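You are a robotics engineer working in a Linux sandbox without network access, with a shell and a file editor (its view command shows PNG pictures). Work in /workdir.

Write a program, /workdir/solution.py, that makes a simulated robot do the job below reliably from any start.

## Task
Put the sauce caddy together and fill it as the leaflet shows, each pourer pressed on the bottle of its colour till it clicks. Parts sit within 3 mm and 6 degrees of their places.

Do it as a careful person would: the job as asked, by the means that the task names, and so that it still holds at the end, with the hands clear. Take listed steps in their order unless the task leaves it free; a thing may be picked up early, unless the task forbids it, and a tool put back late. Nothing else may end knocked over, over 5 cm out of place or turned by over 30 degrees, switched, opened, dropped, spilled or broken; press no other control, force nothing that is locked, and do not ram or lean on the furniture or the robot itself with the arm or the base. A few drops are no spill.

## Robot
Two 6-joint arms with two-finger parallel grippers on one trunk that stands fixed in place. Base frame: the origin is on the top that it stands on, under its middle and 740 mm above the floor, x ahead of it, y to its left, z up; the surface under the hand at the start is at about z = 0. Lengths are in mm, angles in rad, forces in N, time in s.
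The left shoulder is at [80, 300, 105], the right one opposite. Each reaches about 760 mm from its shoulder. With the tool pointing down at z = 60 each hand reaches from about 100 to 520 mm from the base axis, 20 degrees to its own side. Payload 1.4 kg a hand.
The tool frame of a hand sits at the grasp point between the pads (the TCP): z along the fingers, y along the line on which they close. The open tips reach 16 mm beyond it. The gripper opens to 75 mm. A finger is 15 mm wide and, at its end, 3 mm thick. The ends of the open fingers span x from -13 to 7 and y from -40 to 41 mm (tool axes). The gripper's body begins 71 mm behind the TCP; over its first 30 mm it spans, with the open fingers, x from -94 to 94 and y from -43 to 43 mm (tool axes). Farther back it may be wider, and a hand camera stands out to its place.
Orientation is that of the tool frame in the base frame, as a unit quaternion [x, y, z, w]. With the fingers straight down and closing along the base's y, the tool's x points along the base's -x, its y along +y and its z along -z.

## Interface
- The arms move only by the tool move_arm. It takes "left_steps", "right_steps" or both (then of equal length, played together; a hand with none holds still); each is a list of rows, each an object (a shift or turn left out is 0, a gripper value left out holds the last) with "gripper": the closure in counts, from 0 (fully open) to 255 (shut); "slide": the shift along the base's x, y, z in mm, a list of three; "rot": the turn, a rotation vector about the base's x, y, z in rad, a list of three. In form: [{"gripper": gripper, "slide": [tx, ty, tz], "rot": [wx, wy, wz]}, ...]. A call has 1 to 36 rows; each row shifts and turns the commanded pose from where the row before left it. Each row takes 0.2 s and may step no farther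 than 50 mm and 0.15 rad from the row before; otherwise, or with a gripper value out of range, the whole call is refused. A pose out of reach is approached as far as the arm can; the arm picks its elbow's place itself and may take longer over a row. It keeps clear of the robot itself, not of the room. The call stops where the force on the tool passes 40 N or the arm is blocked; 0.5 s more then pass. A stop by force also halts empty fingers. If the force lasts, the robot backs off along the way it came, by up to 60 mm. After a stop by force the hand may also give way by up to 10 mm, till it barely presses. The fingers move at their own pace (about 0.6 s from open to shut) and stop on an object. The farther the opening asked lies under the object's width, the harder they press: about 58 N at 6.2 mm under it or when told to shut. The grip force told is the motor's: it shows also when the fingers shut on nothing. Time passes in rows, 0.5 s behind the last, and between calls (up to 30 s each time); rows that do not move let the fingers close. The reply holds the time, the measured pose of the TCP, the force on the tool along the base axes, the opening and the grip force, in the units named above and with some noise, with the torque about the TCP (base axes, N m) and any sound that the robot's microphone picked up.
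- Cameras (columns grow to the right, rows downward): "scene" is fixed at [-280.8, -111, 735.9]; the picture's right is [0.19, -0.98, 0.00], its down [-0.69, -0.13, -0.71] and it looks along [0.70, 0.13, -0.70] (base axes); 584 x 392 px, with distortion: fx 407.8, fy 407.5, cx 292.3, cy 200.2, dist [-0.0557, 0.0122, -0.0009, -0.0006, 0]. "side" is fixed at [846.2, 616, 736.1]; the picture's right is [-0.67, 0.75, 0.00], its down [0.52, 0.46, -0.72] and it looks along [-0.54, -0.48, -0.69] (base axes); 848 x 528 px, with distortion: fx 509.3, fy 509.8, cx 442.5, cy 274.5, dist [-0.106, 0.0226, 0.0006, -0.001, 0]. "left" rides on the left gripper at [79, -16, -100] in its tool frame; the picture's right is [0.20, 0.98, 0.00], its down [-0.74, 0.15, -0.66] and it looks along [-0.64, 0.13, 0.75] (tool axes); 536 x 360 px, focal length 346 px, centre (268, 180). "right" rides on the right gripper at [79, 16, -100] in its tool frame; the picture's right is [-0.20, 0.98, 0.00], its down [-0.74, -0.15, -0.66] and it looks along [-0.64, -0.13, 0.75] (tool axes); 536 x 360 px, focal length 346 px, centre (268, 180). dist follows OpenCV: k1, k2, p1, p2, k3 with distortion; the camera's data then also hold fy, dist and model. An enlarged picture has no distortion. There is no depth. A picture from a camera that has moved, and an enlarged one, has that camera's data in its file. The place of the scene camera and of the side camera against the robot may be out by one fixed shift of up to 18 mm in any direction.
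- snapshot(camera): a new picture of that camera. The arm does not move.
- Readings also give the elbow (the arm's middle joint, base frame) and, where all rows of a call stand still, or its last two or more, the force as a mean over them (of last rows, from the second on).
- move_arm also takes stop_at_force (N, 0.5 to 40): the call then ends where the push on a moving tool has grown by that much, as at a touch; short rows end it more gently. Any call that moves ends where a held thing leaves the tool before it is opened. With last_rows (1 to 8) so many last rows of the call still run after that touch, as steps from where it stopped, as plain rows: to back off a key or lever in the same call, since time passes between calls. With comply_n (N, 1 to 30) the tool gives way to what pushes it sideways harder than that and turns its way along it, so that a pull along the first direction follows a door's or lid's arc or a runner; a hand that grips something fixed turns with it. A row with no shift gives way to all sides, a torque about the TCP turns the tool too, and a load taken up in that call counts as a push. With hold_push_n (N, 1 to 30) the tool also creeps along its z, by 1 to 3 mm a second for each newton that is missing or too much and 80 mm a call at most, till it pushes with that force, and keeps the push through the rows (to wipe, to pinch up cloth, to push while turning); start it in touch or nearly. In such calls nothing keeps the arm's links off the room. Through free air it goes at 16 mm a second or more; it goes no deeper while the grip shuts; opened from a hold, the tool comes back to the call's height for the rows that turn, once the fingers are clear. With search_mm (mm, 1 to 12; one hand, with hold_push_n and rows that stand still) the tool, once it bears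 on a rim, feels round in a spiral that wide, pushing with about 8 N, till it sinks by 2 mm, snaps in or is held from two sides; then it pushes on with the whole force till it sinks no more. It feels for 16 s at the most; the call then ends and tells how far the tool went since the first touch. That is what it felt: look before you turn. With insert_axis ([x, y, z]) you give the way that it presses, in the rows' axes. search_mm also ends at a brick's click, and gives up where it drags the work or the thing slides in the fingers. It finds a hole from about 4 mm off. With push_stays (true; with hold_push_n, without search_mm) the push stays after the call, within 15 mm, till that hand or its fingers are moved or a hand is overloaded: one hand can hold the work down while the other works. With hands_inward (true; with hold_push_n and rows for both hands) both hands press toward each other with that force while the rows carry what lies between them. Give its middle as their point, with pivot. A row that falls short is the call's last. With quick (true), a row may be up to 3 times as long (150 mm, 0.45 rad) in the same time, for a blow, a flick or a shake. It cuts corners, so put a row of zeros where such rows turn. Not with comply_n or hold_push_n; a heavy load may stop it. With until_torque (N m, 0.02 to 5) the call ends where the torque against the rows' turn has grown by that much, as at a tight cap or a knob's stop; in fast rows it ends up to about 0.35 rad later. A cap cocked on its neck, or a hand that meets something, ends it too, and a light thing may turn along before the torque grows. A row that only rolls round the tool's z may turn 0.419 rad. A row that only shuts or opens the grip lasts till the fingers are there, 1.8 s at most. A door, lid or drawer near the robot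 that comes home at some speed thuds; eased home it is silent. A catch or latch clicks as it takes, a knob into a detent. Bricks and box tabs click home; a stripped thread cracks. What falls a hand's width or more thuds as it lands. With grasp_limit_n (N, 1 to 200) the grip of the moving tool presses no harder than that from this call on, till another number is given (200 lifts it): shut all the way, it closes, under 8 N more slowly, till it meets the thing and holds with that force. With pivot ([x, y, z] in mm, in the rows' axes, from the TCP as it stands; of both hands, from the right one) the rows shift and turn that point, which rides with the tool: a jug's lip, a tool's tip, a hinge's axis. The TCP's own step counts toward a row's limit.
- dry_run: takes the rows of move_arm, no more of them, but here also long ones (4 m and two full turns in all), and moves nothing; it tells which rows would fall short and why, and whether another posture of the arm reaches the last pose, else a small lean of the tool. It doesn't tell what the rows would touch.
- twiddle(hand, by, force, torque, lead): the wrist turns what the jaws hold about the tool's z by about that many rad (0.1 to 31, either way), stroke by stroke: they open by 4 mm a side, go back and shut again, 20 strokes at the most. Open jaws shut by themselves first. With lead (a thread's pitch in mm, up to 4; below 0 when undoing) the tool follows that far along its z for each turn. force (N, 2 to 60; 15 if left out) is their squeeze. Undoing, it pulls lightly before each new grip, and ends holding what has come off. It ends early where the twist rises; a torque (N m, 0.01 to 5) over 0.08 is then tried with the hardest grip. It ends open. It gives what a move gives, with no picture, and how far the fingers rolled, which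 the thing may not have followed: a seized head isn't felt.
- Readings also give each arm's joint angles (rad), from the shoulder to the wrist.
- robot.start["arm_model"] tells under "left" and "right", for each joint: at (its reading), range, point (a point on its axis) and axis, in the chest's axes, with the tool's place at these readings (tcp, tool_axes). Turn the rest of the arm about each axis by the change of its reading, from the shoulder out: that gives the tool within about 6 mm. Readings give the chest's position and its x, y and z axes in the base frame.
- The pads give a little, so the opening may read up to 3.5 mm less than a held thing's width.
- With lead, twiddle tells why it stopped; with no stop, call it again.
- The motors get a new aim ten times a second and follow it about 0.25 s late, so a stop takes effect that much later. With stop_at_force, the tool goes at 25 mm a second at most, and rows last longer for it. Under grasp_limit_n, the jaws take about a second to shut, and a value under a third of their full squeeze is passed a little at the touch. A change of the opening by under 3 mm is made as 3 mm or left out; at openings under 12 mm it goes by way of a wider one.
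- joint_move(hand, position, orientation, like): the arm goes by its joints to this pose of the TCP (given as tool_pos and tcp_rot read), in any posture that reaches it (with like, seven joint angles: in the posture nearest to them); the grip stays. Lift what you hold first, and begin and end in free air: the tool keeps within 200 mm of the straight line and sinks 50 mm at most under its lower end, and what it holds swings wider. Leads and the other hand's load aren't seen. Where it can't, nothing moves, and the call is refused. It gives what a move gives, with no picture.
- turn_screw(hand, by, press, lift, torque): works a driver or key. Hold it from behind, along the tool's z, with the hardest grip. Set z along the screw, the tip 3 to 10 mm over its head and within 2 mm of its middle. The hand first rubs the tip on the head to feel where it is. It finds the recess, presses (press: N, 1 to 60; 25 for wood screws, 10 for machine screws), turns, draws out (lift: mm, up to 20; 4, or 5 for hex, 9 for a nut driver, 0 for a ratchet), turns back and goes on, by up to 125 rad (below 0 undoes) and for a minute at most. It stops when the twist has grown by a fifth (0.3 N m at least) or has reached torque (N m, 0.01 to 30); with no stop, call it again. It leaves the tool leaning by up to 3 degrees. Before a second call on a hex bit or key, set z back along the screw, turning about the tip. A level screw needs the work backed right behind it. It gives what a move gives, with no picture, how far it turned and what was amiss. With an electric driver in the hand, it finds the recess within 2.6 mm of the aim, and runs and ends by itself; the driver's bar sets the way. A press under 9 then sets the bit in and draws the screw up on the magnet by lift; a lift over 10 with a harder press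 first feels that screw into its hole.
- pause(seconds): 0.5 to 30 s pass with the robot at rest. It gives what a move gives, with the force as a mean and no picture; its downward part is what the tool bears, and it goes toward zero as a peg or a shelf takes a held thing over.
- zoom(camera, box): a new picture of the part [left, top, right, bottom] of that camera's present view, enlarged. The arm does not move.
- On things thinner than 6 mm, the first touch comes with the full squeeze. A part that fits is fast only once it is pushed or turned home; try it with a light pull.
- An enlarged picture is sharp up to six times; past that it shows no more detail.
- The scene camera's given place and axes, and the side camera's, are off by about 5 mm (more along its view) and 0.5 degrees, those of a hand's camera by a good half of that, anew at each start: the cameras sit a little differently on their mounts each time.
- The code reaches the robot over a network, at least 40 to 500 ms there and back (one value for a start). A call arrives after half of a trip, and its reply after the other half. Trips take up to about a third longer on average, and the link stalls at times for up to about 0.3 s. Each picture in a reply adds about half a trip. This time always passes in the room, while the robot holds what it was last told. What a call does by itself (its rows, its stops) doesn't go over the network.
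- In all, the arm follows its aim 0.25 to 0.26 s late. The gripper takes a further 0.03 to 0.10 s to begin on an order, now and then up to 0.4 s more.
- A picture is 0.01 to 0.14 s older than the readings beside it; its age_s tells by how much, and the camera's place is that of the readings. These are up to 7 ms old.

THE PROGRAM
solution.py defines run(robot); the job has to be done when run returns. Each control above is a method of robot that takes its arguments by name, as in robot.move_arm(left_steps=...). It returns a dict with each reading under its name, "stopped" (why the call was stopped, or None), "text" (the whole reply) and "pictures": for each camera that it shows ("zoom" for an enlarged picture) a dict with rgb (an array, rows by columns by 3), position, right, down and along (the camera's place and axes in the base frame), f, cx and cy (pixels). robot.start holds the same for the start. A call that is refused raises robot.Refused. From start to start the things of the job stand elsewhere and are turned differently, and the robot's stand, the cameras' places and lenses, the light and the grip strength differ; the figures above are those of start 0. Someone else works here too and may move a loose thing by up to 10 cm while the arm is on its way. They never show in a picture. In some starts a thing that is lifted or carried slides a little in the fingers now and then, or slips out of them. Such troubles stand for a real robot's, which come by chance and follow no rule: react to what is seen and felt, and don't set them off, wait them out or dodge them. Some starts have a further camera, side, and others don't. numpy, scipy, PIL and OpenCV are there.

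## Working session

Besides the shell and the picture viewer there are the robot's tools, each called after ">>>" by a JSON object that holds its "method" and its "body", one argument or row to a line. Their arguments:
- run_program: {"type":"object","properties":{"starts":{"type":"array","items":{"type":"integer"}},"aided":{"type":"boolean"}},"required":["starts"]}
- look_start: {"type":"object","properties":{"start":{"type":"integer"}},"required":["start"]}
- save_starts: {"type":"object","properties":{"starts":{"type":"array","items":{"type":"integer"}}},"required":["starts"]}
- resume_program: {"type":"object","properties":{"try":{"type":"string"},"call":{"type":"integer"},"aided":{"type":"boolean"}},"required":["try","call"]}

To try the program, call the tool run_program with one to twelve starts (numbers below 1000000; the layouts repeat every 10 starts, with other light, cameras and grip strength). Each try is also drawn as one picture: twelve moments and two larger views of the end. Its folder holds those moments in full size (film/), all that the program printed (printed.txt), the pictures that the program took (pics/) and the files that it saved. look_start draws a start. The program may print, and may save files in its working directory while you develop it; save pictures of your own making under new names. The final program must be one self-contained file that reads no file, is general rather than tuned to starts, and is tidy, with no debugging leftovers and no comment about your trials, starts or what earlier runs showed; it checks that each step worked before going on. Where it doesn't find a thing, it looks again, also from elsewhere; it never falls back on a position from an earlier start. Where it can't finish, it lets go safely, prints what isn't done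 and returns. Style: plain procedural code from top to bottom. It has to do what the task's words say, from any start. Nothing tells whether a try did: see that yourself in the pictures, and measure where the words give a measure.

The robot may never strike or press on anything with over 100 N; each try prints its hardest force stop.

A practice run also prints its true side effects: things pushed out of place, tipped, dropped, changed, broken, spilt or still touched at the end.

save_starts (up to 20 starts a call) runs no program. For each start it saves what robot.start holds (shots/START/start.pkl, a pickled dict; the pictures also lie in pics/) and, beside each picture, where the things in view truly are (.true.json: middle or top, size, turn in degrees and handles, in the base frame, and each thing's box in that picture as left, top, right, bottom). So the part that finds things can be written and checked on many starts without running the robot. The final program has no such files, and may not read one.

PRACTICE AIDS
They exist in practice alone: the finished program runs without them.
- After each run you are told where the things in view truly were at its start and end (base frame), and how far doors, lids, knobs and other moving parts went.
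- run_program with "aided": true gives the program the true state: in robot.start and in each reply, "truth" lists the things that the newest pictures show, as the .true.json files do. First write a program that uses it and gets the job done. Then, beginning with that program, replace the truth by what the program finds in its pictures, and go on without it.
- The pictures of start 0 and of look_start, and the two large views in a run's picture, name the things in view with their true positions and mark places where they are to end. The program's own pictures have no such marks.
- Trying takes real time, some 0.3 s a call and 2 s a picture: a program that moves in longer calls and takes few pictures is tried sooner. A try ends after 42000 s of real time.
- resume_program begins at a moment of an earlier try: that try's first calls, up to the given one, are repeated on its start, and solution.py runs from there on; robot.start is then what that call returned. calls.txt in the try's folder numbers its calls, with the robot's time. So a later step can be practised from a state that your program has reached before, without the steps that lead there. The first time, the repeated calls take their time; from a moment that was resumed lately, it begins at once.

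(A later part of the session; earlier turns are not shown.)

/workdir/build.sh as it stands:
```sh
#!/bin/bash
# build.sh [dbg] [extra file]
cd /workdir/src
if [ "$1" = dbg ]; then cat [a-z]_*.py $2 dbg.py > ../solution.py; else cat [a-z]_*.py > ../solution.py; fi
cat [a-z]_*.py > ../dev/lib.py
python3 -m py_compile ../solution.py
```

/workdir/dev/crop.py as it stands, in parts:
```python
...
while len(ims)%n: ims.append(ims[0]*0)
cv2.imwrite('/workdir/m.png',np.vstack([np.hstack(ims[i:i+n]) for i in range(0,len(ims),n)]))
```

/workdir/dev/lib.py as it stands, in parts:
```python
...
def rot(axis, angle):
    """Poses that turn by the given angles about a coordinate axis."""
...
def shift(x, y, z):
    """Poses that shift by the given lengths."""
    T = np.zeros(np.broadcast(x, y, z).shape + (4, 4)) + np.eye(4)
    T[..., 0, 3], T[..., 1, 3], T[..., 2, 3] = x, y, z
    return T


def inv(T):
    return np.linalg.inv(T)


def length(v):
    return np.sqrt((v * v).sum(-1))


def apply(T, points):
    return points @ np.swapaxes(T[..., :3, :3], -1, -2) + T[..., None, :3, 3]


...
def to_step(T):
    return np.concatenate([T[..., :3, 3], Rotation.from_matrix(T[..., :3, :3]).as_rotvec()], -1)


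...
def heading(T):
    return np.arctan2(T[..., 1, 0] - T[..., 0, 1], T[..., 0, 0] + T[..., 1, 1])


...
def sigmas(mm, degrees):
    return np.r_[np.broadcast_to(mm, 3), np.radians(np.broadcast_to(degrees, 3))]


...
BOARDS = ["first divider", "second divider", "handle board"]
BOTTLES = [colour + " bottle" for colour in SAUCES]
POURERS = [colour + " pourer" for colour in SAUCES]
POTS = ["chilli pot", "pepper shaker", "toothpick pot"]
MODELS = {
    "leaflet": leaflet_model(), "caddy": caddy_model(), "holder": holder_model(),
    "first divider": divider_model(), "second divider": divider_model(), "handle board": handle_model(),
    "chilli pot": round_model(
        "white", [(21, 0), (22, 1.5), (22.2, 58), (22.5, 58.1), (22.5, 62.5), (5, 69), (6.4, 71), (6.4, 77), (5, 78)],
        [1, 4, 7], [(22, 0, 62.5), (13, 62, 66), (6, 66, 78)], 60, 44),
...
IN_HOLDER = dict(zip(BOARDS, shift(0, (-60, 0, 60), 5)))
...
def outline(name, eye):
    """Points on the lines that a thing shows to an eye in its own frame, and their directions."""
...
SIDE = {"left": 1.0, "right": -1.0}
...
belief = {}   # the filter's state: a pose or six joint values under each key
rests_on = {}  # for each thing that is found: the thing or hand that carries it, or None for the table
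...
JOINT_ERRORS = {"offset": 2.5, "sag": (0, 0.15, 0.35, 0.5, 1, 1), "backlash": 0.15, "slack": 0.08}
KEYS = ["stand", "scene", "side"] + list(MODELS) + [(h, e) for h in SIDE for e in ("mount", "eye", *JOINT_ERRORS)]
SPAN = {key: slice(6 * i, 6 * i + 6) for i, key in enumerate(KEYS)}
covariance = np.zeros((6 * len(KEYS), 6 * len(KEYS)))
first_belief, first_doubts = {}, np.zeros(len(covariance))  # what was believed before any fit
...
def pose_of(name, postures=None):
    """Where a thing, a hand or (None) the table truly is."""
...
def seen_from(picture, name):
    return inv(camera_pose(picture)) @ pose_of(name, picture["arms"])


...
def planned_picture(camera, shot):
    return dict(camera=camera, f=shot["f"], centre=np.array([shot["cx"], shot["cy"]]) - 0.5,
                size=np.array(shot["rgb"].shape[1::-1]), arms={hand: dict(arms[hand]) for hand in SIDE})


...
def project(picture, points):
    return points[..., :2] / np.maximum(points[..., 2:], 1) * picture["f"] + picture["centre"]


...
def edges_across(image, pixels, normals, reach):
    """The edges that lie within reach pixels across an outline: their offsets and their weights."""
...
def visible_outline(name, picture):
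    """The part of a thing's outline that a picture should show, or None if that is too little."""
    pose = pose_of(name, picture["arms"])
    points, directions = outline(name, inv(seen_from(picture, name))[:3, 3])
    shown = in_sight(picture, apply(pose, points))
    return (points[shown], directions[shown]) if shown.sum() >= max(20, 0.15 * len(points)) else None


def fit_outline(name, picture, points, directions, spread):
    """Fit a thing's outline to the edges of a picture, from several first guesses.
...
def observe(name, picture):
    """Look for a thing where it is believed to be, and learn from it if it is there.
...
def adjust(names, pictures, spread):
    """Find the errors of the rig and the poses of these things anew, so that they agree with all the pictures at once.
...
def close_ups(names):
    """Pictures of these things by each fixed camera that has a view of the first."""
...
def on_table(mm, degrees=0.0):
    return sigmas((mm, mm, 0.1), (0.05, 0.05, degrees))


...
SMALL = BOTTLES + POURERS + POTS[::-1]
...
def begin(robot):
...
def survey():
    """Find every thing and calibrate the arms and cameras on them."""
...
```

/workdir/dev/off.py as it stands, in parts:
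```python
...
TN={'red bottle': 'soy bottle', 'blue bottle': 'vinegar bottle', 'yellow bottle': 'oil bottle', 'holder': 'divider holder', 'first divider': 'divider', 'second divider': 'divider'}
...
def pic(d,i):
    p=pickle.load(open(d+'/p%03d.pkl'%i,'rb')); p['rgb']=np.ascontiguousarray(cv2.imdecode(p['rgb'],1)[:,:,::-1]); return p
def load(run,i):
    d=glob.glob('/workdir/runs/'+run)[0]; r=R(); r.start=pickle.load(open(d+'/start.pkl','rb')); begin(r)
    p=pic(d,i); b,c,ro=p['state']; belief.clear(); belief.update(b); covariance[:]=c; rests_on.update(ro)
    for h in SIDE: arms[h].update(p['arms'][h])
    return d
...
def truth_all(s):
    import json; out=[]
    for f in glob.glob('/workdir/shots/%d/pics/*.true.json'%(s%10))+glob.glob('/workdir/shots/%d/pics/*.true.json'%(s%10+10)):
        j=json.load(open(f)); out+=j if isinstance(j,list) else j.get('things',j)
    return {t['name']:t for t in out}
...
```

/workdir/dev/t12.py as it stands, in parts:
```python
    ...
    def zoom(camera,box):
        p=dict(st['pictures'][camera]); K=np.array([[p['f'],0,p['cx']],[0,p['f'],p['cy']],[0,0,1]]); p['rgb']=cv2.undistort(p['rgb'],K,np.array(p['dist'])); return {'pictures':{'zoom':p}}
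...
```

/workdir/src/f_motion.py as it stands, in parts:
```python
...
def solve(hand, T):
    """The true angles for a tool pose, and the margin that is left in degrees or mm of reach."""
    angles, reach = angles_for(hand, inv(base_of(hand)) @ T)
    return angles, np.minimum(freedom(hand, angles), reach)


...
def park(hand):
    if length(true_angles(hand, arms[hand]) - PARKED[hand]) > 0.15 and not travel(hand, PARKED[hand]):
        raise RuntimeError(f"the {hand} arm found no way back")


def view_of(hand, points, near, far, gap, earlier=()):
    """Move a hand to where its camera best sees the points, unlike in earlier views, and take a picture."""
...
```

```bash
cd /workdir && cat > src/extra_models.py <<'E'
def run(robot):
    begin(robot)
    survey()
    for name in [BOTTLES[0], POURERS[0], BOTTLES[1], POURERS[1], BOTTLES[2], POURERS[2]] + POTS:
        pts = apply(pose_of(name), MODELS[name]["skin"]); mid = pts.mean(0)
        hand = min(SIDE, key=lambda h: length(mid[:2] - (60, 300 * SIDE[h])) + (0 if h == 'left' else 60))
        views = []
        for k in range(2):
            p = view_of(hand, pts, 150, 260, 20, views)
            if not p: continue
            views.append(p); observe(name, p)
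            px = project(p, apply(seen_from(p, name), MODELS[name]["skin"])); c = (px.min(0) + px.max(0)) / 2
            half = np.clip(abs(px - c).max(0) * 1.2, 30, 170); half = np.array([1.49, 1]) * max(half[0] / 1.49, half[1]); c = np.clip(c, half, p['size'] - half)
            shot = robot.zoom(camera=hand, box=np.r_[c - half, c + half].astype(int).tolist())['pictures']['zoom']
            z = dict(planned_picture(hand, shot), rgb=cv2.GaussianBlur(shot["rgb"], (0, 0), 0.9), grey=p['grey'], id=len(_pics)); _pics.append(0)
            pickle.dump(dict(z, rgb=cv2.imencode('.jpg', z['rgb'][:, :, ::-1], [1, 97, cv2.IMWRITE_JPEG_SAMPLING_FACTOR, 0x111111])[1], state=(belief, covariance.astype('f4'), rests_on)), open('p%03d.pkl' % z['id'], 'wb'))
            observe(name, z)
        for p in close_ups([name]): observe(name, p)
    for hand in SIDE: park(hand)
E
./build.sh dbg extra_models.py && echo ok
```

```text
ok
```

>>> {"method": "run_program", "body": {
  "starts": [40,43,44,38,51],
  "aided": true
}}

```text
start 40: the program ran to its end; ended at 255 s after 152 calls; force stops 0; side effects: none; picture: runs/014_start40/film.png
truly, at the start (base frame, mm): caddy middle [515.0, 100.0, 23.0], turned 48.0 degrees; divider middle [514.0, 443.0, 25.0], turned -157.0 degrees; divider middle [537.0, 388.0, 25.0], turned -157.0 degrees; handle board middle [560.0, 333.0, 80.0], turned -157.0 degrees; soy bottle middle [426.0, -61.0, 52.0], turned 59.0 degrees; vinegar bottle middle [196.0, -35.0, 52.0], turned 80.0 degrees; oil bottle middle [136.0, -142.0, 52.0], turned -58.0 degrees; chilli pot middle [23.0, 153.0, 39.0], turned -118.0 degrees; pepper shaker middle [165.0, 55.0, 39.0], turned -43.0 degrees; toothpick pot middle [301.0, 27.0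, 35.0], turned -32.0 degrees; red pourer middle [290.0, 288.0, 15.0], turned -61.0 degrees; blue pourer middle [153.0, 206.0, 15.0], turned -45.0 degrees; yellow pourer middle [342.0, -16.0, 15.0], turned -40.0 degrees; divider holder middle [537.0, 388.0, 9.0], turned -157.0 degrees; leaflet middle [610.0, -106.0, 133.0], turned -135.0 degrees
truly, at the end (base frame, mm): caddy middle [515.0, 100.0, 23.0], turned 48.0 degrees; divider middle [514.0, 443.0, 25.0], turned -157.0 degrees; divider middle [537.0, 388.0, 25.0], turned -157.0 degrees; handle board middle [560.0, 333.0, 80.0], turned -157.0 degrees; soy bottle middle [426.0, -61.0, 52.0], turned 59.0 degrees; vinegar bottle middle [196.0, -35.0, 52.0], turned 80.0 degrees; oil bottle middle [136.0, -142.0, 52.0], turned -58.0 degrees; chilli pot middle [23.0, 153.0, 39.0], turned -118.0 degrees; pepper shaker middle [165.0, 55.0, 39.0], turned -43.0 degrees; toothpick pot middle [301.0, 27.0, 35.0], turned -32.0 degrees; red pourer middle [290.0, 288.0, 15.0], turned -61.0 degrees; blue pourer middle [153.0, 206.0, 15.0], turned -45.0 degrees; yellow pourer middle [342.0, -16.0, 15.0], turned -40.0 degrees

start 43: the program ran to its end; ended at 240 s after 143 calls; force stops 0; side effects: none; picture: runs/014_start43/film.png
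truly, at the start (base frame, mm): caddy middle [437.0, 26.0, 23.0], turned -89.0 degrees; divider middle [715.0, 93.0, 25.0], turned 166.0 degrees; divider middle [701.0, 34.0, 25.0], turned 166.0 degrees; handle board middle [686.0, -24.0, 80.0], turned 166.0 degrees; soy bottle middle [306.0, -21.0, 52.0], turned 30.0 degrees; vinegar bottle middle [316.0, 73.0, 52.0], turned 111.0 degrees; oil bottle middle [211.0, -113.0, 52.0], turned -89.0 degrees; chilli pot middle [384.0, 201.0, 39.0], turned -35.0 degrees; pepper shaker middle [232.0, 119.0, 39.0], turned -113.0 degrees; toothpick pot middle [21.0, -151.0, 35.0], turned -124.0 degrees; red pourer middle [1.0, 92.0, 15.0], turned -65.0 degrees; blue pourer middle [160.0, 131.0, 15.0], turned 91.0 degrees; yellow pourer middle [185.0, 4.0, 15.0], turned -152.0 degrees; leaflet middle [354.0, -351.0, 133.0], turned -174.0 degrees; divider holder middle [701.0, 34.0, 9.0], turned 166.0 degrees
truly, at the end (base frame, mm): caddy middle [437.0, 26.0, 23.0], turned -89.0 degrees; divider middle [715.0, 93.0, 25.0], turned 166.0 degrees; divider middle [701.0, 34.0, 25.0], turned 166.0 degrees; handle board middle [686.0, -24.0, 80.0], turned 166.0 degrees; soy bottle middle [306.0, -21.0, 52.0], turned 30.0 degrees; vinegar bottle middle [316.0, 73.0, 52.0], turned 111.0 degrees; oil bottle middle [211.0, -113.0, 52.0], turned -89.0 degrees; chilli pot middle [384.0, 201.0, 39.0], turned -35.0 degrees; pepper shaker middle [232.0, 119.0, 39.0], turned -113.0 degrees; toothpick pot middle [21.0, -151.0, 35.0], turned -124.0 degrees; red pourer middle [1.0, 92.0, 15.0], turned -65.0 degrees; blue pourer middle [160.0, 131.0, 15.0], turned 91.0 degrees; yellow pourer middle [185.0, 4.0, 15.0], turned -152.0 degrees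; leaflet middle [354.0, -351.0, 133.0], turned -174.0 degrees

start 44: the program ran to its end; ended at 235 s after 148 calls; force stops 0; side effects: none; picture: runs/014_start44/film.png
truly, at the start (base frame, mm): caddy middle [404.0, -106.0, 23.0], turned 50.0 degrees; divider middle [637.0, 119.0, 25.0], turned 176.0 degrees; divider middle [633.0, 59.0, 25.0], turned 176.0 degrees; handle board middle [629.0, -1.0, 80.0], turned 176.0 degrees; soy bottle middle [28.0, 104.0, 52.0], turned -68.0 degrees; vinegar bottle middle [242.0, -210.0, 52.0], turned -19.0 degrees; oil bottle middle [213.0, -121.0, 52.0], turned -84.0 degrees; chilli pot middle [190.0, 15.0, 39.0], turned 32.0 degrees; pepper shaker middle [46.0, -101.0, 39.0], turned -23.0 degrees; toothpick pot middle [347.0, 115.0, 35.0], turned -76.0 degrees; red pourer middle [258.0, 86.0, 15.0], turned -36.0 degrees; blue pourer middle [179.0, 78.0, 15.0], turned -166.0 degrees; yellow pourer middle [489.0, 119.0, 15.0], turned 116.0 degrees; leaflet middle [521.0, -377.0, 133.0], turned -176.0 degrees; divider holder middle [633.0, 59.0, 9.0], turned 176.0 degrees
truly, at the end (base frame, mm): caddy middle [404.0, -106.0, 23.0], turned 50.0 degrees; divider middle [637.0, 119.0, 25.0], turned 176.0 degrees; divider middle [633.0, 59.0, 25.0], turned 176.0 degrees; handle board middle [629.0, -1.0, 80.0], turned 176.0 degrees; soy bottle middle [28.0, 104.0, 52.0], turned -68.0 degrees; vinegar bottle middle [242.0, -210.0, 52.0], turned -19.0 degrees; oil bottle middle [213.0, -121.0, 52.0], turned -84.0 degrees; chilli pot middle [190.0, 15.0, 39.0], turned 32.0 degrees; pepper shaker middle [46.0, -101.0, 39.0], turned -23.0 degrees; toothpick pot middle [347.0, 115.0, 35.0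], turned -76.0 degrees; red pourer middle [258.0, 86.0, 15.0], turned -36.0 degrees; blue pourer middle [179.0, 78.0, 15.0], turned -166.0 degrees; yellow pourer middle [489.0, 119.0, 15.0], turned 116.0 degrees

start 38: the program ran to its end; ended at 266 s after 143 calls; force stops 0; side effects: none; picture: runs/014_start38/film.png
truly, at the start (base frame, mm): caddy middle [293.0, 331.0, 23.0], turned -14.0 degrees; divider middle [566.0, 444.0, 25.0], turned -139.0 degrees; divider middle [605.0, 399.0, 25.0], turned -139.0 degrees; handle board middle [645.0, 354.0, 80.0], turned -139.0 degrees; soy bottle middle [185.0, -228.0, 52.0], turned 48.0 degrees; vinegar bottle middle [400.0, -38.0, 52.0], turned -152.0 degrees; oil bottle middle [390.0, 84.0, 52.0], turned -141.0 degrees; chilli pot middle [241.0, 0.0, 39.0], turned 52.0 degrees; pepper shaker middle [446.0, 29.0, 39.0], turned 134.0 degrees; toothpick pot middle [470.0, 131.0, 35.0], turned -105.0 degrees; red pourer middle [170.0, 98.0, 15.0], turned -116.0 degrees; blue pourer middle [345.0, -130.0, 15.0], turned 115.0 degrees; yellow pourer middle [268.0, 137.0, 15.0], turned 103.0 degrees; divider holder middle [605.0, 399.0, 9.0], turned -139.0 degrees; leaflet middle [584.0, -125.0, 133.0], turned -136.0 degrees
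truly, at the end (base frame, mm): caddy middle [293.0, 331.0, 23.0], turned -14.0 degrees; divider middle [566.0, 444.0, 25.0], turned -139.0 degrees; divider middle [605.0, 399.0, 25.0], turned -139.0 degrees; handle board middle [645.0, 354.0, 80.0], turned -139.0 degrees; soy bottle middle [185.0, -228.0, 52.0], turned 48.0 degrees; vinegar bottle middle [400.0, -38.0, 52.0], turned -152.0 degrees; oil bottle middle [390.0, 84.0, 52.0], turned -141.0 degrees; chilli pot middle [241.0, 0.0, 39.0], turned 52.0 degrees; pepper shaker middle [446.0, 29.0, 39.0], turned 134.0 degrees; toothpick pot middle [470.0, 131.0, 35.0], turned -105.0 degrees; red pourer middle [170.0, 98.0, 15.0], turned -116.0 degrees; blue pourer middle [345.0, -130.0, 15.0], turned 115.0 degrees; yellow pourer middle [268.0, 137.0, 15.0], turned 103.0 degrees

start 51: the program ran to its end; ended at 223 s after 147 calls; force stops 0; side effects: none; picture: runs/014_start51/film.png
truly, at the start (base frame, mm): caddy middle [453.0, -60.0, 23.0], turned 30.0 degrees; divider middle [747.0, -49.0, 25.0], turned 166.0 degrees; divider middle [732.0, -108.0, 25.0], turned 166.0 degrees; handle board middle [717.0, -166.0, 80.0], turned 166.0 degrees; soy bottle middle [89.0, -8.0, 52.0], turned -177.0 degrees; vinegar bottle middle [249.0, 49.0, 52.0], turned -118.0 degrees; oil bottle middle [201.0, -106.0, 52.0], turned -159.0 degrees; chilli pot middle [273.0, -204.0, 39.0], turned -128.0 degrees; pepper shaker middle [365.0, 96.0, 39.0], turned 12.0 degrees; toothpick pot middle [71.0, -101.0, 35.0], turned -26.0 degrees; red pourer middle [272.0, 159.0, 15.0], turned 152.0 degrees; blue pourer middle [544.0, 77.0, 15.0], turned 118.0 degrees; yellow pourer middle [272.0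, -36.0, 15.0], turned 123.0 degrees; leaflet middle [514.0, -360.0, 133.0], turned -178.0 degrees; divider holder middle [732.0, -108.0, 9.0], turned 166.0 degrees
truly, at the end (base frame, mm): caddy middle [453.0, -60.0, 23.0], turned 30.0 degrees; divider middle [747.0, -49.0, 25.0], turned 166.0 degrees; divider middle [732.0, -108.0, 25.0], turned 166.0 degrees; handle board middle [717.0, -166.0, 80.0], turned 166.0 degrees; soy bottle middle [89.0, -8.0, 52.0], turned -177.0 degrees; vinegar bottle middle [249.0, 49.0, 52.0], turned -118.0 degrees; oil bottle middle [201.0, -106.0, 52.0], turned -159.0 degrees; chilli pot middle [273.0, -204.0, 39.0], turned -128.0 degrees; pepper shaker middle [365.0, 96.0, 39.0], turned 12.0 degrees; toothpick pot middle [71.0, -101.0, 35.0], turned -26.0 degrees; red pourer middle [272.0, 159.0, 15.0], turned 152.0 degrees; blue pourer middle [544.0, 77.0, 15.0], turned 118.0 degrees; yellow pourer middle [272.0, -36.0, 15.0], turned 123.0 degrees
```

```bash
cd /workdir; for r in runs/014_*; do echo $r; grep -E "< survey|< calibrate|Error" $r/dbg.txt | tr '\n' ' '; echo; tail -22 $r/dbg.txt | grep truth | sed 's/.*truth//; s/tilt 0//; s/  */ /g; s/ err//' | tr '\n' ';'; echo; tail -5 $r/dbg.txt | head -2| cut -c1-230; done
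```

```text
runs/014_start38
  90 < calibrate  cpu 23.7  140 < survey None cpu 43.1 
 caddy [-2.9 5. 0.1] yaw -0.1 ; first divider [-0.2 8.1 -0.2] yaw 0.3 ; second divider [ 0.5 7.4 -0.2] yaw 0.3 ; handle board [-0. 6.7 -0.1] yaw 0.3 ; red bottle [-1.7 -1.1 -0.6] ; blue bottle [-0. 1.5 -0.6] ; yellow bottle [-0.6 2.9 -0.6] ; red pourer [-3.4 2.1 1.1] ; blue pourer [-0.3 0.1 1.1] ; yellow pourer [-2.1 3.3 1. ] ; toothpick pot [0. 3.3 0.1] ; pepper shaker [-0.3 2.6 -0. ] ; chilli pot [-2.6 0.7 0. ] ;
 266 left offset [0.87, 0.9, -0.94, -1.3, -0.39, 0.67] sag [0.0, -0.0, 0.1, 0.2, 0.48, -0.01] backlash [-0.06, 0.16, -0.0, 0.02, 0.09, -0.0] slack [-0.05, -0.04, -0.07, -0.05, -0.02, 0.01] eye [-1.7 -0.8  1.5 -0.1 -0.   0.1]
 266 right offset [-0.6, 1.91, -2.75, 1.55, 1.33, -4.34] sag [0.0, -0.01, 0.35, 0.06, 0.76, -0.0] backlash [-0.04, -0.05, -0.01, 0.15, 0.21, -0.0] slack [-0.04, 0.08, 0.08, 0.01, 0.01, 0.0] eye [-0.8 -0.   3.8  0.1  0.1 -0. ]
runs/014_start40
  76 < calibrate  cpu 22.2  122 < survey None cpu 48.7 
 caddy [-1.4 0.7 -0.1] yaw -0.1 ; first divider [-1.1 3.4 -0.5] yaw -0.4 ; second divider [-0.8 2.6 -0.5] yaw -0.3 ; handle board [ 0.3 2.1 -0.3] yaw -0.3 ; red bottle [-1.3 -1.4 -0.7] ; blue bottle [-3.9 -0.3 -0.6] ; yellow bottle [-3.9 -1.5 -0.6] ; red pourer [-2.4 2.3 1.1] ; blue pourer [-3.2 2.1 1.1] ; yellow pourer [-1.6 -0.3 1.1] ; toothpick pot [-2.6 0.4 0.1] ; pepper shaker [-4.1 0.7 0.1] ; chilli pot [-4.2 2.1 0.1] ;
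 255 left offset [0.62, 0.68, 0.44, -1.18, 1.84, 1.32] sag [0.0, -0.01, 0.0, 0.54, 0.89, 0.01] backlash [-0.09, -0.07, 0.0, 0.03, 0.08, 0.0] slack [0.02, 0.02, -0.01, 0.0, -0.07, 0.03] eye [-0.5 -1.3  1.3 -0.1  0.  -0. ]
 255 right offset [0.08, -0.02, 2.75, -2.15, -0.18, 2.35] sag [0.0, 0.02, -0.28, 0.82, 0.99, 0.0] backlash [-0.07, 0.16, 0.01, 0.25, 0.09, 0.0] slack [-0.06, -0.01, 0.02, 0.17, -0.01, 0.02] eye [ 1.7  0.1  5.2  0.2 -0.1 -0.1]
runs/014_start43
  80 < calibrate  cpu 26.7  128 < survey None cpu 46.1 
 leaflet [-1. 4.4 0. ] yaw -0.6 ; caddy [4.6 5.4 0.2] yaw 0.2 ; first divider [ 6.4 6.1 -0.1] yaw 0.1 ; second divider [ 6. 6.3 -0.1] yaw 0.3 ; handle board [7.1 5.2 0. ] yaw 0.3 ; red bottle [ 3.5 5.1 -0.6] ; blue bottle [ 3.7 6.1 -0.6] ; yellow bottle [ 2.5 3.8 -0.7] ; red pourer [-0.1 5.1 1.1] ; blue pourer [1.2 5.3 1.1] ; yellow pourer [2.5 4.6 1.1] ; toothpick pot [0.9 2.7 0. ] ; pepper shaker [ 3. 6. -0.] ; chilli pot [2.8 6.7 0.1] ;
 240 left offset [-0.36, 0.47, 1.17, -1.27, -0.88, 1.69] sag [0.0, 0.05, -0.26, 1.06, 1.94, -0.01] backlash [-0.06, 0.28, 0.0, 0.05, 0.07, -0.0] slack [-0.03, 0.0, 0.04, 0.04, 0.07, 0.0] eye [-0.9 -3.6 -2.6  0.1  0.2  0.1]
 240 right offset [0.29, 0.35, 0.9, -2.39, 1.0, -0.58] sag [0.0, 0.01, -0.07, 0.42, 1.36, 0.01] backlash [-0.04, 0.0, 0.0, 0.16, 0.09, 0.0] slack [0.08, 0.03, 0.19, -0.02, -0.12, 0.01] eye [ 0.5 -2.4 -9.3  0.   0.3  0.2]
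runs/014_start44
  73 < calibrate  cpu 23.7  124 < survey None cpu 43.9 
 caddy [6.5 2.7 0.1] yaw -0.3 ; first divider [ 8.6 4.4 -0.3] yaw 0.3 ; second divider [ 9. 3.9 -0.3] yaw 0.4 ; handle board [ 9.5 3.7 -0.1] yaw 0.4 ; red bottle [ 4.5 2. -0.6] ; blue bottle [ 6.8 0.6 -0.6] ; yellow bottle [ 6.5 1.6 -0.5] ; red pourer [5. 2.5 1.1] ; blue pourer [5. 2.6 1.1] ; yellow pourer [6.9 3.5 1.1] ; toothpick pot [6.3 3.7 0. ] ; pepper shaker [5. 0.8 0. ] ; chilli pot [4.8 1.7 0. ] ;
 235 left offset [-0.24, 0.47, -0.34, -2.2, 0.73, 1.4] sag [0.0, -0.03, -0.04, 0.17, -0.88, -0.01] backlash [-0.11, 0.0, -0.0, 0.09, 0.17, -0.0] slack [0.03, 0.04, 0.03, -0.05, -0.11, -0.0] eye [ 3.5 -3.6  3.6 -0.2  0.2 -0.1]
 235 right offset [0.18, 0.46, 0.18, -4.15, -2.04, -4.69] sag [0.0, 0.01, -0.05, 0.27, -0.04, -0.0] backlash [-0.09, 0.19, 0.0, -0.01, 0.11, -0.0] slack [0.06, 0.04, 0.1, 0.03, -0.09, 0.0] eye [ 3.6  1.5 -0.5  0.3  0.1 -0.2]
runs/014_start51
  80 < calibrate  cpu 23.9  124 < survey None cpu 42.1 
 caddy [ 1.5 -2.1 0.1] yaw 0.6 ; first divider [ 4.2 -1.8 -0.4] yaw -0.3 ; second divider [ 4.8 -1.6 -0.4] yaw -0.3 ; handle board [ 5.3 -2.3 -0.1] yaw -0.3 ; red bottle [-0.7 -3.2 -0.6] ; blue bottle [ 0.1 -2. -0.8] ; yellow bottle [ 1.4 -3.7 -0.8] ; red pourer [-0.9 -1. 1.2] ; blue pourer [ 1.5 -0.3 1.1] ; yellow pourer [ 0.4 -3.1 1.1] ; toothpick pot [-0.1 -5. 0.1] ; pepper shaker [-0.1 -1.2 0.1] ; chilli pot [ 1.6 -5.3 -0. ] ;
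 223 left offset [-0.91, 0.62, 0.22, 1.94, -0.33, 1.68] sag [0.0, 0.02, 0.03, -0.05, 0.82, 0.01] backlash [-0.04, 0.0, 0.0, 0.17, 0.02, 0.0] slack [0.02, -0.02, 0.08, 0.06, 0.03, -0.02] eye [ 0.5 -0.2 -3.3  0.6  0.  -0.1]
 223 right offset [1.33, 0.36, 2.24, -1.04, 0.95, -0.3] sag [0.0, 0.02, -0.28, 0.49, 0.67, 0.01] backlash [-0.15, 0.29, 0.01, -0.03, 0.03, 0.0] slack [-0.01, 0.07, 0.15, -0.06, 0.01, 0.0] eye [ 0.8  2.2 -1.5 -0.   0.1  0.1]
```

```bash
cd /workdir/dev && cat > ba.py <<'E'
# bundle adjustment against the true places; saves (picture id, name, predicted pose, fitted pose)
from off import *
import sys,os,time
def prepare(run):
    d=load(run,0); s=int(run.split('start')[1]); b,c,ro,_=pickle.load(open(d+'/end.pkl','rb')); belief.update(b); covariance[:]=c; rests_on.update(ro)
    for k in KEYS[3:]:
        if k in MODELS and k in b: first_belief[k]=b[k]
    T=truth_all(s); n=len(glob.glob(d+'/p*.pkl')); P=[pic(d,i) for i in range(n)]
    for p in P: p.pop('state',None)
    for nm in ['caddy','holder']+SMALL:
        t=T[TN.get(nm,nm)]; first_belief[nm]=shift(*t['centre'][:2],0)@rot(Z,heading(b[nm])); first_doubts[SPAN[nm]]=on_table(.3,0 if nm in SMALL else 2)
    for nm in BOARDS: first_belief[nm]=IN_HOLDER[nm]; first_doubts[SPAN[nm]]=sigmas((2,.5,.2),(1,.1,.4))
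    return d,P
if __name__=='__main__':
  for run in sys.argv[1:]:
    d,P=prepare(run); t0=time.time(); names=['caddy','holder']+BOARDS+SMALL
    P=[p for p in P if p['camera'] in SIDE or p['f']>700]
    adjust(names,P,(1,.4)); adjust(names,P,(1,.4)); out=[]
    for p in P:
        for nm in names:
            l=visible_outline(nm,p)
            if l:
                e=seen_from(p,nm); T,inf,sup=fit_outline(nm,p,*l,np.diag(sigmas((1,1,1),.3)**2))
                if sup>.6: out.append((p['id'],p['camera'],nm,e,T,inf,sup,l))
    pickle.dump((out,dict(belief)),open(d+'/ba.pkl','wb')); print(run,len(out),'%.0fs'%(time.time()-t0),[(nm[:6],(belief[nm]-first_belief[nm])[:2,3].round(1).tolist()) for nm in ('caddy','holder')])
    for h in SIDE: print(' ',h,*['%s %s'%(e,np.degrees(belief[h,e]).round(2).tolist()) for e in list(JOINT_ERRORS)[:3]],(to_step(belief[h,'eye'])*[1,1,1,57,57,57]).round(1))
    for nm in ('caddy','holder','handle board'):
        for cam in (('scene','side'),SIDE):
            r=[(length(T[:3,3])/length(e[:3,3])-1)*100 for i,c,n_,e,T,inf,sup,l in out if n_==nm and c in cam and len(l[0])>150]
            if r: print('  ',nm,cam[0] if cam!=SIDE else 'hand',len(r),'depth%% %.2f'%np.median(r),end=';')
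    print()
E
export OMP_NUM_THREADS=1 OPENBLAS_NUM_THREADS=1; (python3 ba.py 014_start40 014_start43 014_start38 > ba1.txt 2>&1 &) ; python3 ba.py 014_start44 014_start51 > ba2.txt 2>&1; sleep 100; cat ba1.txt ba2.txt
```

```text
014_start40 404 56s [('caddy', [0.6, 0.1]), ('holder', [0.4, 0.4])]
  left offset [0.51, 0.47, -0.01, -1.03, 1.83, 1.26] sag [0.0, 0.01, 0.1, 0.29, 0.46, 0.0] backlash [-0.08, -0.03, -0.0, 0.07, 0.11, 0.0] [-0.2 -0.   0.4  0.1 -0.1 -0.1]
  right offset [-0.03, -0.12, 1.32, -1.2, -0.2, 2.19] sag [0.0, 0.04, -0.11, 0.5, 1.14, -0.01] backlash [-0.03, 0.24, 0.0, 0.05, -0.05, -0.0] [ 0.7  0.5  4.7  0.2 -0.1 -0. ]
   caddy scene 15 depth% 0.29;   caddy hand 29 depth% 0.17;   holder scene 8 depth% -0.15;   holder hand 16 depth% -0.02;   handle board scene 10 depth% -0.24;   handle board hand 14 depth% 0.58;
014_start43 445 68s [('caddy', [1.2, -0.3]), ('holder', [0.9, -0.0])]
  left offset [-0.34, 0.44, -0.25, -0.86, -0.85, 1.81] sag [0.0, 0.03, 0.0, 0.38, 1.17, -0.01] backlash [-0.07, 0.28, -0.0, 0.08, 0.14, -0.0] [-0.3 -2.7 -3.6  0.   0.1  0.1]
  right offset [0.32, 0.23, 1.26, -2.47, 1.03, -0.65] sag [0.0, 0.02, -0.1, 0.27, 0.66, 0.0] backlash [-0.05, 0.0, 0.0, 0.16, 0.12, 0.0] [ -0.3  -0.5 -11.2   0.1   0.3   0.3]
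   caddy scene 14 depth% 0.07;   caddy hand 33 depth% 0.04;   holder scene 9 depth% -0.28;   holder hand 21 depth% -0.02;   handle board scene 8 depth% -0.20;   handle board hand 17 depth% 0.42;
014_start38 339 57s [('caddy', [-0.4, 1.1]), ('holder', [0.6, 0.8])]
  left offset [0.89, 0.5, -0.7, -1.48, -0.47, 0.59] sag [0.0, 0.01, 0.14, 0.15, 0.42, -0.01] backlash [-0.06, 0.18, -0.0, 0.1, 0.04, -0.0] [-1.3  0.5  0.8  0.1 -0.1 -0. ]
  right offset [-0.63, 1.45, -1.51, 1.24, 1.27, -4.22] sag [0.0, 0.01, 0.2, 0.37, 0.32, -0.01] backlash [-0.03, -0.01, -0.01, 0.08, 0.23, -0.0] [ 0.7  0.9  2.7  0.   0.  -0.1]
   caddy scene 9 depth% -0.08;   caddy hand 19 depth% -0.04;   holder scene 8 depth% 0.02;   holder hand 15 depth% -0.05;   handle board scene 7 depth% 0.43;   handle board hand 13 depth% 0.67;
014_start44 467 68s [('caddy', [0.0, 0.1]), ('holder', [1.3, 0.2])]
  left offset [-0.49, 0.12, -0.33, -2.44, 0.69, 1.29] sag [0.0, 0.01, 0.09, 0.13, -0.22, -0.01] backlash [-0.12, 0.0, -0.0, 0.04, 0.15, -0.0] [ 3.7 -2.4  3.3 -0.1  0.  -0.2]
  right offset [0.2, 0.14, -1.0, -3.97, -2.02, -4.71] sag [0.0, 0.03, 0.18, 0.15, -0.21, -0.0] backlash [-0.07, 0.25, -0.0, 0.03, 0.2, -0.0] [ 3.3  0.4  0.7  0.3  0.2 -0.2]
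   caddy scene 12 depth% -0.02;   caddy hand 34 depth% 0.10;   holder scene 7 depth% 0.00;   holder hand 23 depth% -0.04;   handle board scene 9 depth% -0.28;   handle board hand 16 depth% 0.67;
014_start51 472 74s [('caddy', [0.2, -0.2]), ('holder', [0.7, -0.5])]
  left offset [-0.89, 0.62, -0.58, 2.24, -0.31, 1.76] sag [0.0, 0.02, 0.15, 0.0, 0.78, 0.02] backlash [-0.07, 0.0, -0.0, 0.11, 0.04, 0.01] [ 0.5 -0.2 -2.6  0.6 -0.1 -0.1]
  right offset [1.24, 0.13, 0.74, -0.67, 0.95, -0.34] sag [0.0, 0.03, -0.02, 0.32, 0.61, 0.0] backlash [-0.13, 0.27, 0.0, -0.0, 0.05, 0.0] [ 0.5  2.  -1.3  0.   0.2  0.1]
   caddy scene 17 depth% -0.05;   caddy hand 34 depth% 0.08;   holder scene 8 depth% -0.24;   holder hand 24 depth% -0.25;   handle board scene 6 depth% -0.12;   handle board hand 13 depth% 0.18;
```

```bash
cd /workdir/dev && cat > t20.py <<'E'
# edge maps in (r,z) for the round things
from off import *
import sys,os
kinds={'bottle':BOTTLES,'pourer':POURERS,'chilli':['chilli pot'],'pepper':['pepper shaker'],'tooth':['toothpick pot']}
acc={}
for d in sorted(glob.glob('/workdir/runs/014*')):
    out,_=pickle.load(open(d+'/ba.pkl','rb')); cache={}
    for i,cam,nm,e,T,inf,sup,l in out:
        if nm not in SMALL: continue
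        if i not in cache: cache={i:pic(d,i)}
        p=cache[i]; res=p['f']/length(T[:3,3])
        if res<2 or len(l[0])<0.45*len(outline(nm,inv(T)[:3,3])[0]): continue
        # keep the predicted depth and turn, take the sideways fit
        u=e[:3,3]/length(e[:3,3]); dl=T[:3,3]-e[:3,3]; side=np.cross(u,e[:3,2]); side/=length(side); T=shift(*(side*(dl@side)))@e
        k=[k for k in kinds if nm in kinds[k]][0]; H=MODELS[nm]['profile'][:,1].max()+4
        R,Zs=np.meshgrid(np.arange(0.5,26,.25),np.arange(-3,H,.25)); eye=inv(T)[:3,3]; az=np.arctan2(eye[1],eye[0]); im=p['rgb'].astype('f4')
        def edge(P,D):
            a=project(p,apply(T,P.reshape(-1,3))); tg=project(p,apply(T,(P+.1*D).reshape(-1,3)))-a; nn=tg[:,::-1]*(1,-1)/length(tg)[:,None]*max(.7,.25*res)
            g=lambda q: cv2.remap(im,q.reshape(R.shape+(2,)).astype('f4'),None,1,borderMode=1)
            A,B=g(a+nn),g(a-nn); x=length(A-B)/((A+B).mean(-1)/2+20); return x/(x+.25)
        rim=lambda angs: np.mean([edge(np.stack([R*np.cos(a),R*np.sin(a),Zs],-1),np.array([-np.sin(a),np.cos(a),0])) for a in az+np.radians(angs)],0)
        sil=np.mean([edge(np.stack([R*np.cos(az+s*np.arccos(R/length(eye[:2]))),R*np.sin(az+s*np.arccos(R/length(eye[:2]))),Zs],-1),np.array([0,0,1.])) for s in(-1,1)],0)
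        acc.setdefault(k,[]).append(np.array([rim(range(-80,81,20)),rim(range(100,261,20)),sil],'f2'))
ims=[]
for k,v in acc.items():
    m=np.mean(np.array(v,'f4'),0); m[1]=np.sqrt(m[0]*m[1]); print(k,len(v)); prof=MODELS[kinds[k][0]]['profile']; row=[]
    for j in range(3):
        a=cv2.resize(cv2.applyColorMap((255*m[j]/m[j].max()).astype('u1'),cv2.COLORMAP_INFERNO),None,fx=1,fy=2)
        for r,z in prof: cv2.circle(a,(int((r-.5)*4),int((z+3)*8)),1,(0,255,0),-1)
        c=np.zeros((900,a.shape[1]+3,3),'u1'); c[:len(a),:-3]=a; row.append(c[::-1])
        if j<2:
            pk=(m[j]==cv2.dilate(m[j],np.ones((7,7))))&(m[j]>.45*m[j].max()); pk[:,:4]=0
            print('  ',j,sorted([(round(float(m[j][y,x]),2),float(.5+x/4),float(y/4-3)) for y,x in zip(*np.nonzero(pk))])[::-1][:7])
    print('   sil',[(z,float(.5+m[2][int((z+3)*4)][12:].argmax()/4+3)) for z in range(4,int(prof[:,1].max()),8 if k!='pourer' else 3)])
    ims+=row
cv2.imwrite('/workdir/m.png',np.hstack(ims))
E
time python3 t20.py
```

```text
bottle 75
   0 [(0.59, 6.75, 104.25), (0.4, 10.0, 102.5), (0.34, 22.0, 2.0)]
   1 [(0.58, 6.75, 104.25), (0.43, 10.0, 102.5)]
   sil [(4, 21.75), (12, 21.75), (20, 21.75), (28, 21.75), (36, 22.0), (44, 22.0), (52, 22.0), (60, 22.0), (68, 21.5), (76, 18.25), (84, 13.5), (92, 9.75), (100, 9.75)]
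pourer 72
   0 [(0.74, 2.0, 30.25), (0.57, 14.75, 16.0), (0.49, 14.5, 0.25), (0.41, 6.0, 16.75), (0.38, 14.75, 11.5)]
   1 [(0.73, 2.0, 30.25), (0.57, 14.5, 15.75), (0.43, 3.5, 30.0)]
   sil [(4, 14.5), (7, 14.5), (10, 14.5), (13, 14.5), (16, 14.5), (19, 14.5), (22, 14.0), (25, 4.25), (28, 3.5)]
pepper 25
   0 [(0.5, 22.0, 66.75), (0.47, 20.75, 64.75), (0.38, 22.0, 1.75), (0.38, 19.0, 72.75), (0.38, 18.75, 72.5), (0.34, 20.75, 74.75), (0.28, 4.25, 56.25)]
   1 [(0.3, 20.25, 74.25), (0.29, 22.0, 67.0), (0.29, 21.75, 66.0), (0.28, 20.5, 64.5), (0.25, 22.0, 1.75), (0.24, 7.75, 78.75), (0.23, 22.25, 55.5)]
   sil [(4, 21.75), (12, 21.75), (20, 21.75), (28, 21.75), (36, 21.75), (44, 21.75), (52, 21.5), (60, 21.75), (68, 21.5), (76, 20.5)]
tooth 17
   0 [(0.69, 2.75, 70.75), (0.4, 21.75, 60.25)]
   1 [(0.67, 2.75, 70.5), (0.33, 21.5, 68.75)]
   sil [(4, 22.0), (12, 22.0), (20, 22.0), (28, 22.0), (36, 21.75), (44, 21.75), (52, 22.0), (60, 21.75), (68, 21.5)]
chilli 21
   0 [(0.47, 22.5, 62.5), (0.34, 22.0, 2.0), (0.3, 6.5, 76.5), (0.24, 22.5, 58.5), (0.23, 5.0, 72.5)]
   1 [(0.5, 22.5, 62.5), (0.32, 6.75, 77.5)]
   sil [(4, 22.0), (12, 22.0), (20, 22.0), (28, 22.0), (36, 22.0), (44, 22.25), (52, 22.0), (60, 22.5), (68, 22.0), (76, 6.5)]
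real	0m26.688s
user	0m26.233s
sys	0m0.342s
```

View /workdir/m.png

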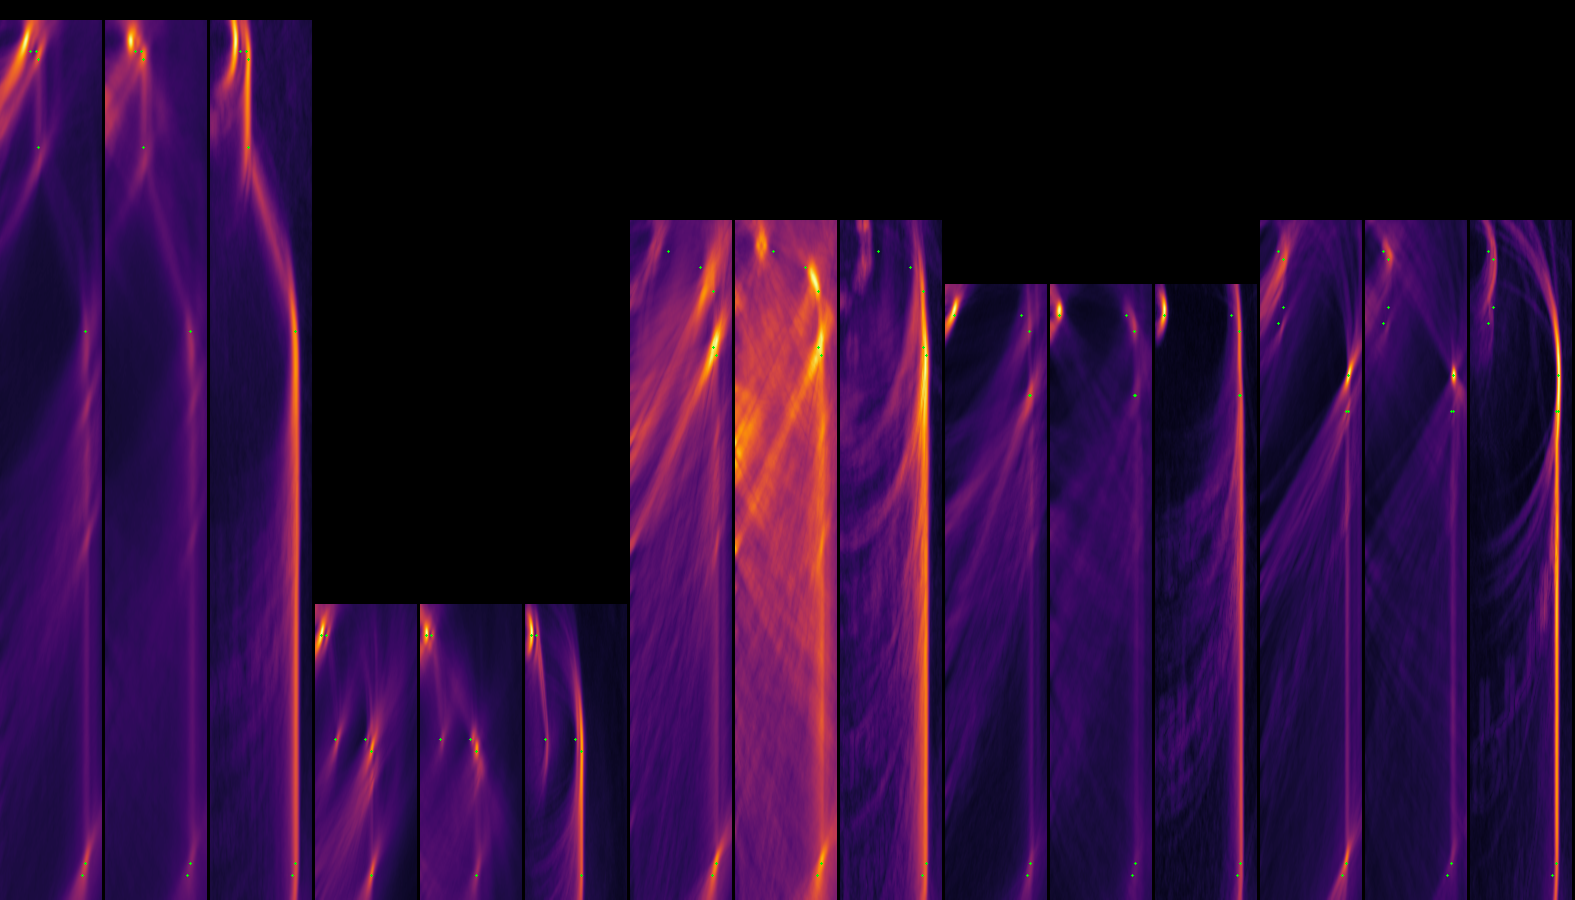

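```bash
cd /workdir/dev && cat > t21.py <<'E'
from off import *
import sys,os,collections
S=collections.defaultdict(list); L=collections.defaultdict(list)
lines={}
_al=lib.along
def rec(ls,sp): rec.last=np.array(ls,float); return _al(ls,sp)
lib.along=rec
for nm,f in (('caddy',caddy_model),('holder',holder_model),('first divider',divider_model),('handle board',handle_model)): f(); lines[nm]=rec.last
lib.along=_al; lines['second divider']=lines['first divider']
for d in sorted(glob.glob('/workdir/runs/014*')):
    out,_=pickle.load(open(d+'/ba.pkl','rb')); cache={}
    for i,cam,nm,e,T,inf,sup,l in out:
        if i not in cache: cache={i:pic(d,i)}
        p=cache[i]; res=p['f']/length(T[:3,3])
        if nm in BOTTLES and res>2:
            u=e[:3,3]/length(e[:3,3]); dl=T[:3,3]-e[:3,3]; side=np.cross(u,e[:3,2]); side/=length(side); T=shift(*(side*(dl@side)))@e
            eye=inv(T)[:3,3]; az=np.arctan2(eye[1],eye[0]); im=p['rgb'].astype('f4'); slope=-0.56
            for r in (20,18,16,14,12):
                zs=np.arange(-4,4.1,.25)+68+(21.8-r)*23/11.7; g=(r+slope*(eye[2]-zs))/length(eye[:2])
                if abs(g).max()>.95: continue
                for s in (-1,1):
                    a=az+s*np.arccos(g); P=np.c_[r*np.cos(a),r*np.sin(a),zs]; D=np.c_[slope*np.cos(a),slope*np.sin(a),np.ones(len(a))]
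                    q=project(p,apply(T,P)); tg=project(p,apply(T,P+.1*D))-q; nn=tg[:,::-1]*(1,-1)/length(tg)[:,None]*max(.7,.25*res)
                    G=lambda q: cv2.remap(im,q[None].astype('f4'),None,1,borderMode=1)[0]
                    A,B=G(q+nn),G(q-nn); x=length(A-B)/((A+B).mean(-1)/2+20); S[r].append(x/(x+.25))
        if nm in lines and res>.9 and len(l[0])>60:
            pts,dr=l; T=e; px=project(p,apply(T,pts)); tg=project(p,apply(T,pts+.1*dr))-px; nn=tg[:,::-1]*(1,-1)/length(tg)[:,None]
            J=np.stack([((project(p,apply(T,pts+.01*v))-px)*nn).sum(1)/.01 for v in np.eye(3)],1)
            offs,st=edges_across(p['rgb'],px,nn,int(1.3*res+1.5)); w=st*np.exp(-.5*(offs/(.9*res))**2); k=w.argmax(1); o=offs[np.arange(len(k)),k]; ok=w.max(1)>.2
            A,B=lines[nm][:,0],lines[nm][:,1]; t=np.clip(((pts[:,None]-A)*(B-A)).sum(-1)/((B-A)**2).sum(-1),0,1); li=length(pts[:,None]-A-t[...,None]*(B-A)).argmin(1)
            for j in np.unique(li):
                m=(li==j); mid=(A[j]+B[j])/2; sg=np.where(mid<0,-1,1); ax=abs(B[j]-A[j]).argmax()
                key=(nm.split()[-1] if 'div' in nm else nm,'xyz'[ax],tuple(np.where(np.arange(3)==ax,0,abs(mid)).round(1).tolist()) if nm!='holder' or mid[2]<5.1 and length(B[j]-A[j])>20 else ('blk',round(float(abs(mid[0]))),float(mid[2])))
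                if (m&ok).sum()>=2: L[key].append((*(J[m&ok].mean(0)*sg/res),np.median(o[m&ok])/res,(m&ok).sum()/m.sum(),m.sum()))
for r,v in S.items(): m=np.mean(v,0); print(r,len(v),'z',np.arange(-4,4.1,.25)[m.argmax()]+68+(21.8-r)*23/11.7)
for key,v in sorted(L.items(),key=str):
    v=np.array(v)
    if len(v)<25 or key[2][0]=='blk': continue
    x=np.zeros(3)
    for _ in range(5): w=1/(1+((v[:,:3]@x-v[:,3])/.4)**2); x=np.linalg.solve(v[:,:3].T*w@v[:,:3]+.5*np.eye(3),v[:,:3].T*w@v[:,3])
    print(*key,len(v),'d',x.round(2),'rms %.2f seen %.2f'%(np.sqrt(np.median((v[:,:3]@x-v[:,3])**2)),v[:,4].mean()))
E
python3 t21.py
```

```text
20 232 z 70.28846153846155
18 232 z 73.72008547008548
16 232 z 77.4017094017094
14 232 z 81.08333333333333
12 232 z 85.01495726495727
caddy x (0.0, 56.1, 45.8) 561 d [-0.    0.08  0.19] rms 0.21 seen 0.96
caddy x (0.0, 64.2, 0.0) 107 d [ 0.   -0.01  0.93] rms 0.19 seen 0.94
caddy x (0.0, 64.2, 46.0) 232 d [-0.    0.   -0.03] rms 0.17 seen 0.98
caddy y (85.4, 0.0, 45.8) 370 d [0.37 0.   0.06] rms 0.19 seen 0.96
caddy y (93.5, 0.0, 0.0) 83 d [0.22 0.   0.48] rms 0.19 seen 0.97
caddy y (93.5, 0.0, 46.0) 203 d [ 0.24 -0.   -0.12] rms 0.20 seen 0.96
caddy z (93.5, 64.2, 0.0) 247 d [ 0.1   0.01 -0.  ] rms 0.19 seen 0.98
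divider x (0.0, 3.0, 0.0) 85 d [0.   0.1  1.05] rms 0.15 seen 0.98
divider x (0.0, 3.0, 20.0) 69 d [ 0.   -0.21  0.31] rms 0.31 seen 1.00
divider x (0.0, 3.0, 40.0) 273 d [-0.    0.05 -0.03] rms 0.10 seen 0.97
divider y (4.0, 0.0, 40.0) 132 d [ 0.07 -0.   -0.82] rms 0.26 seen 1.00
divider y (59.0, 0.0, 0.0) 57 d [-0.09  0.    0.58] rms 0.52 seen 1.00
divider y (59.0, 0.0, 40.0) 131 d [-0.04  0.   -0.8 ] rms 0.19 seen 1.00
divider z (4.0, 3.0, 0.0) 211 d [-0.04 -0.06  0.  ] rms 0.20 seen 0.92
divider z (59.0, 3.0, 0.0) 211 d [ 0.06  0.01 -0.  ] rms 0.14 seen 0.95
handle board x (0.0, 3.0, 0.0) 110 d [-0.   -0.05  0.92] rms 0.09 seen 0.98
handle board x (0.0, 3.0, 110.0) 65 d [0.   0.07 0.04] rms 0.17 seen 0.94
handle board x (0.0, 3.0, 136.0) 35 d [ 0.   -0.07 -0.45] rms 0.15 seen 0.99
handle board x (0.0, 3.0, 150.0) 70 d [-0.   -0.04  0.15] rms 0.20 seen 0.95
handle board x (0.0, 3.0, 20.0) 61 d [ 0.   -0.51 -0.36] rms 0.24 seen 1.00
handle board x (0.0, 3.0, 40.0) 134 d [-0.    0.06 -0.51] rms 0.16 seen 0.95
handle board y (45.0, 0.0, 150.0) 64 d [ 0.01 -0.   -0.01] rms 0.17 seen 1.00
handle board y (45.0, 0.0, 40.0) 35 d [-0.82 -0.   -0.87] rms 0.19 seen 1.00
handle board y (88.0, 0.0, 0.0) 32 d [0.29 0.   1.  ] rms 0.07 seen 1.00
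handle board y (88.0, 0.0, 40.0) 57 d [ 0.49 -0.   -0.37] rms 0.16 seen 1.00
handle board z (25.5, 3.0, 0.0) 84 d [-0.07  0.17 -0.  ] rms 0.20 seen 0.95
handle board z (33.0, 3.0, 0.0) 95 d [ 0.27 -0.07 -0.  ] rms 0.27 seen 0.94
handle board z (33.5, 3.0, 0.0) 85 d [0.21 0.07 0.  ] rms 0.20 seen 0.96
handle board z (45.0, 3.0, 0.0) 112 d [ 0.01 -0.07  0.  ] rms 0.12 seen 0.92
handle board z (88.0, 3.0, 0.0) 104 d [ 0.52 -0.04 -0.  ] rms 0.12 seen 0.94
holder x (0.0, 75.0, 0.0) 36 d [-0.    0.14  0.57] rms 0.13 seen 0.97
holder x (0.0, 75.0, 5.0) 60 d [ 0.    0.38 -1.06] rms 0.14 seen 0.98
holder y (60.0, 0.0, 0.0) 37 d [-0.38  0.    0.14] rms 0.16 seen 0.84
holder y (60.0, 0.0, 5.0) 71 d [ 0.06 -0.   -0.21] rms 0.17 seen 0.99
```

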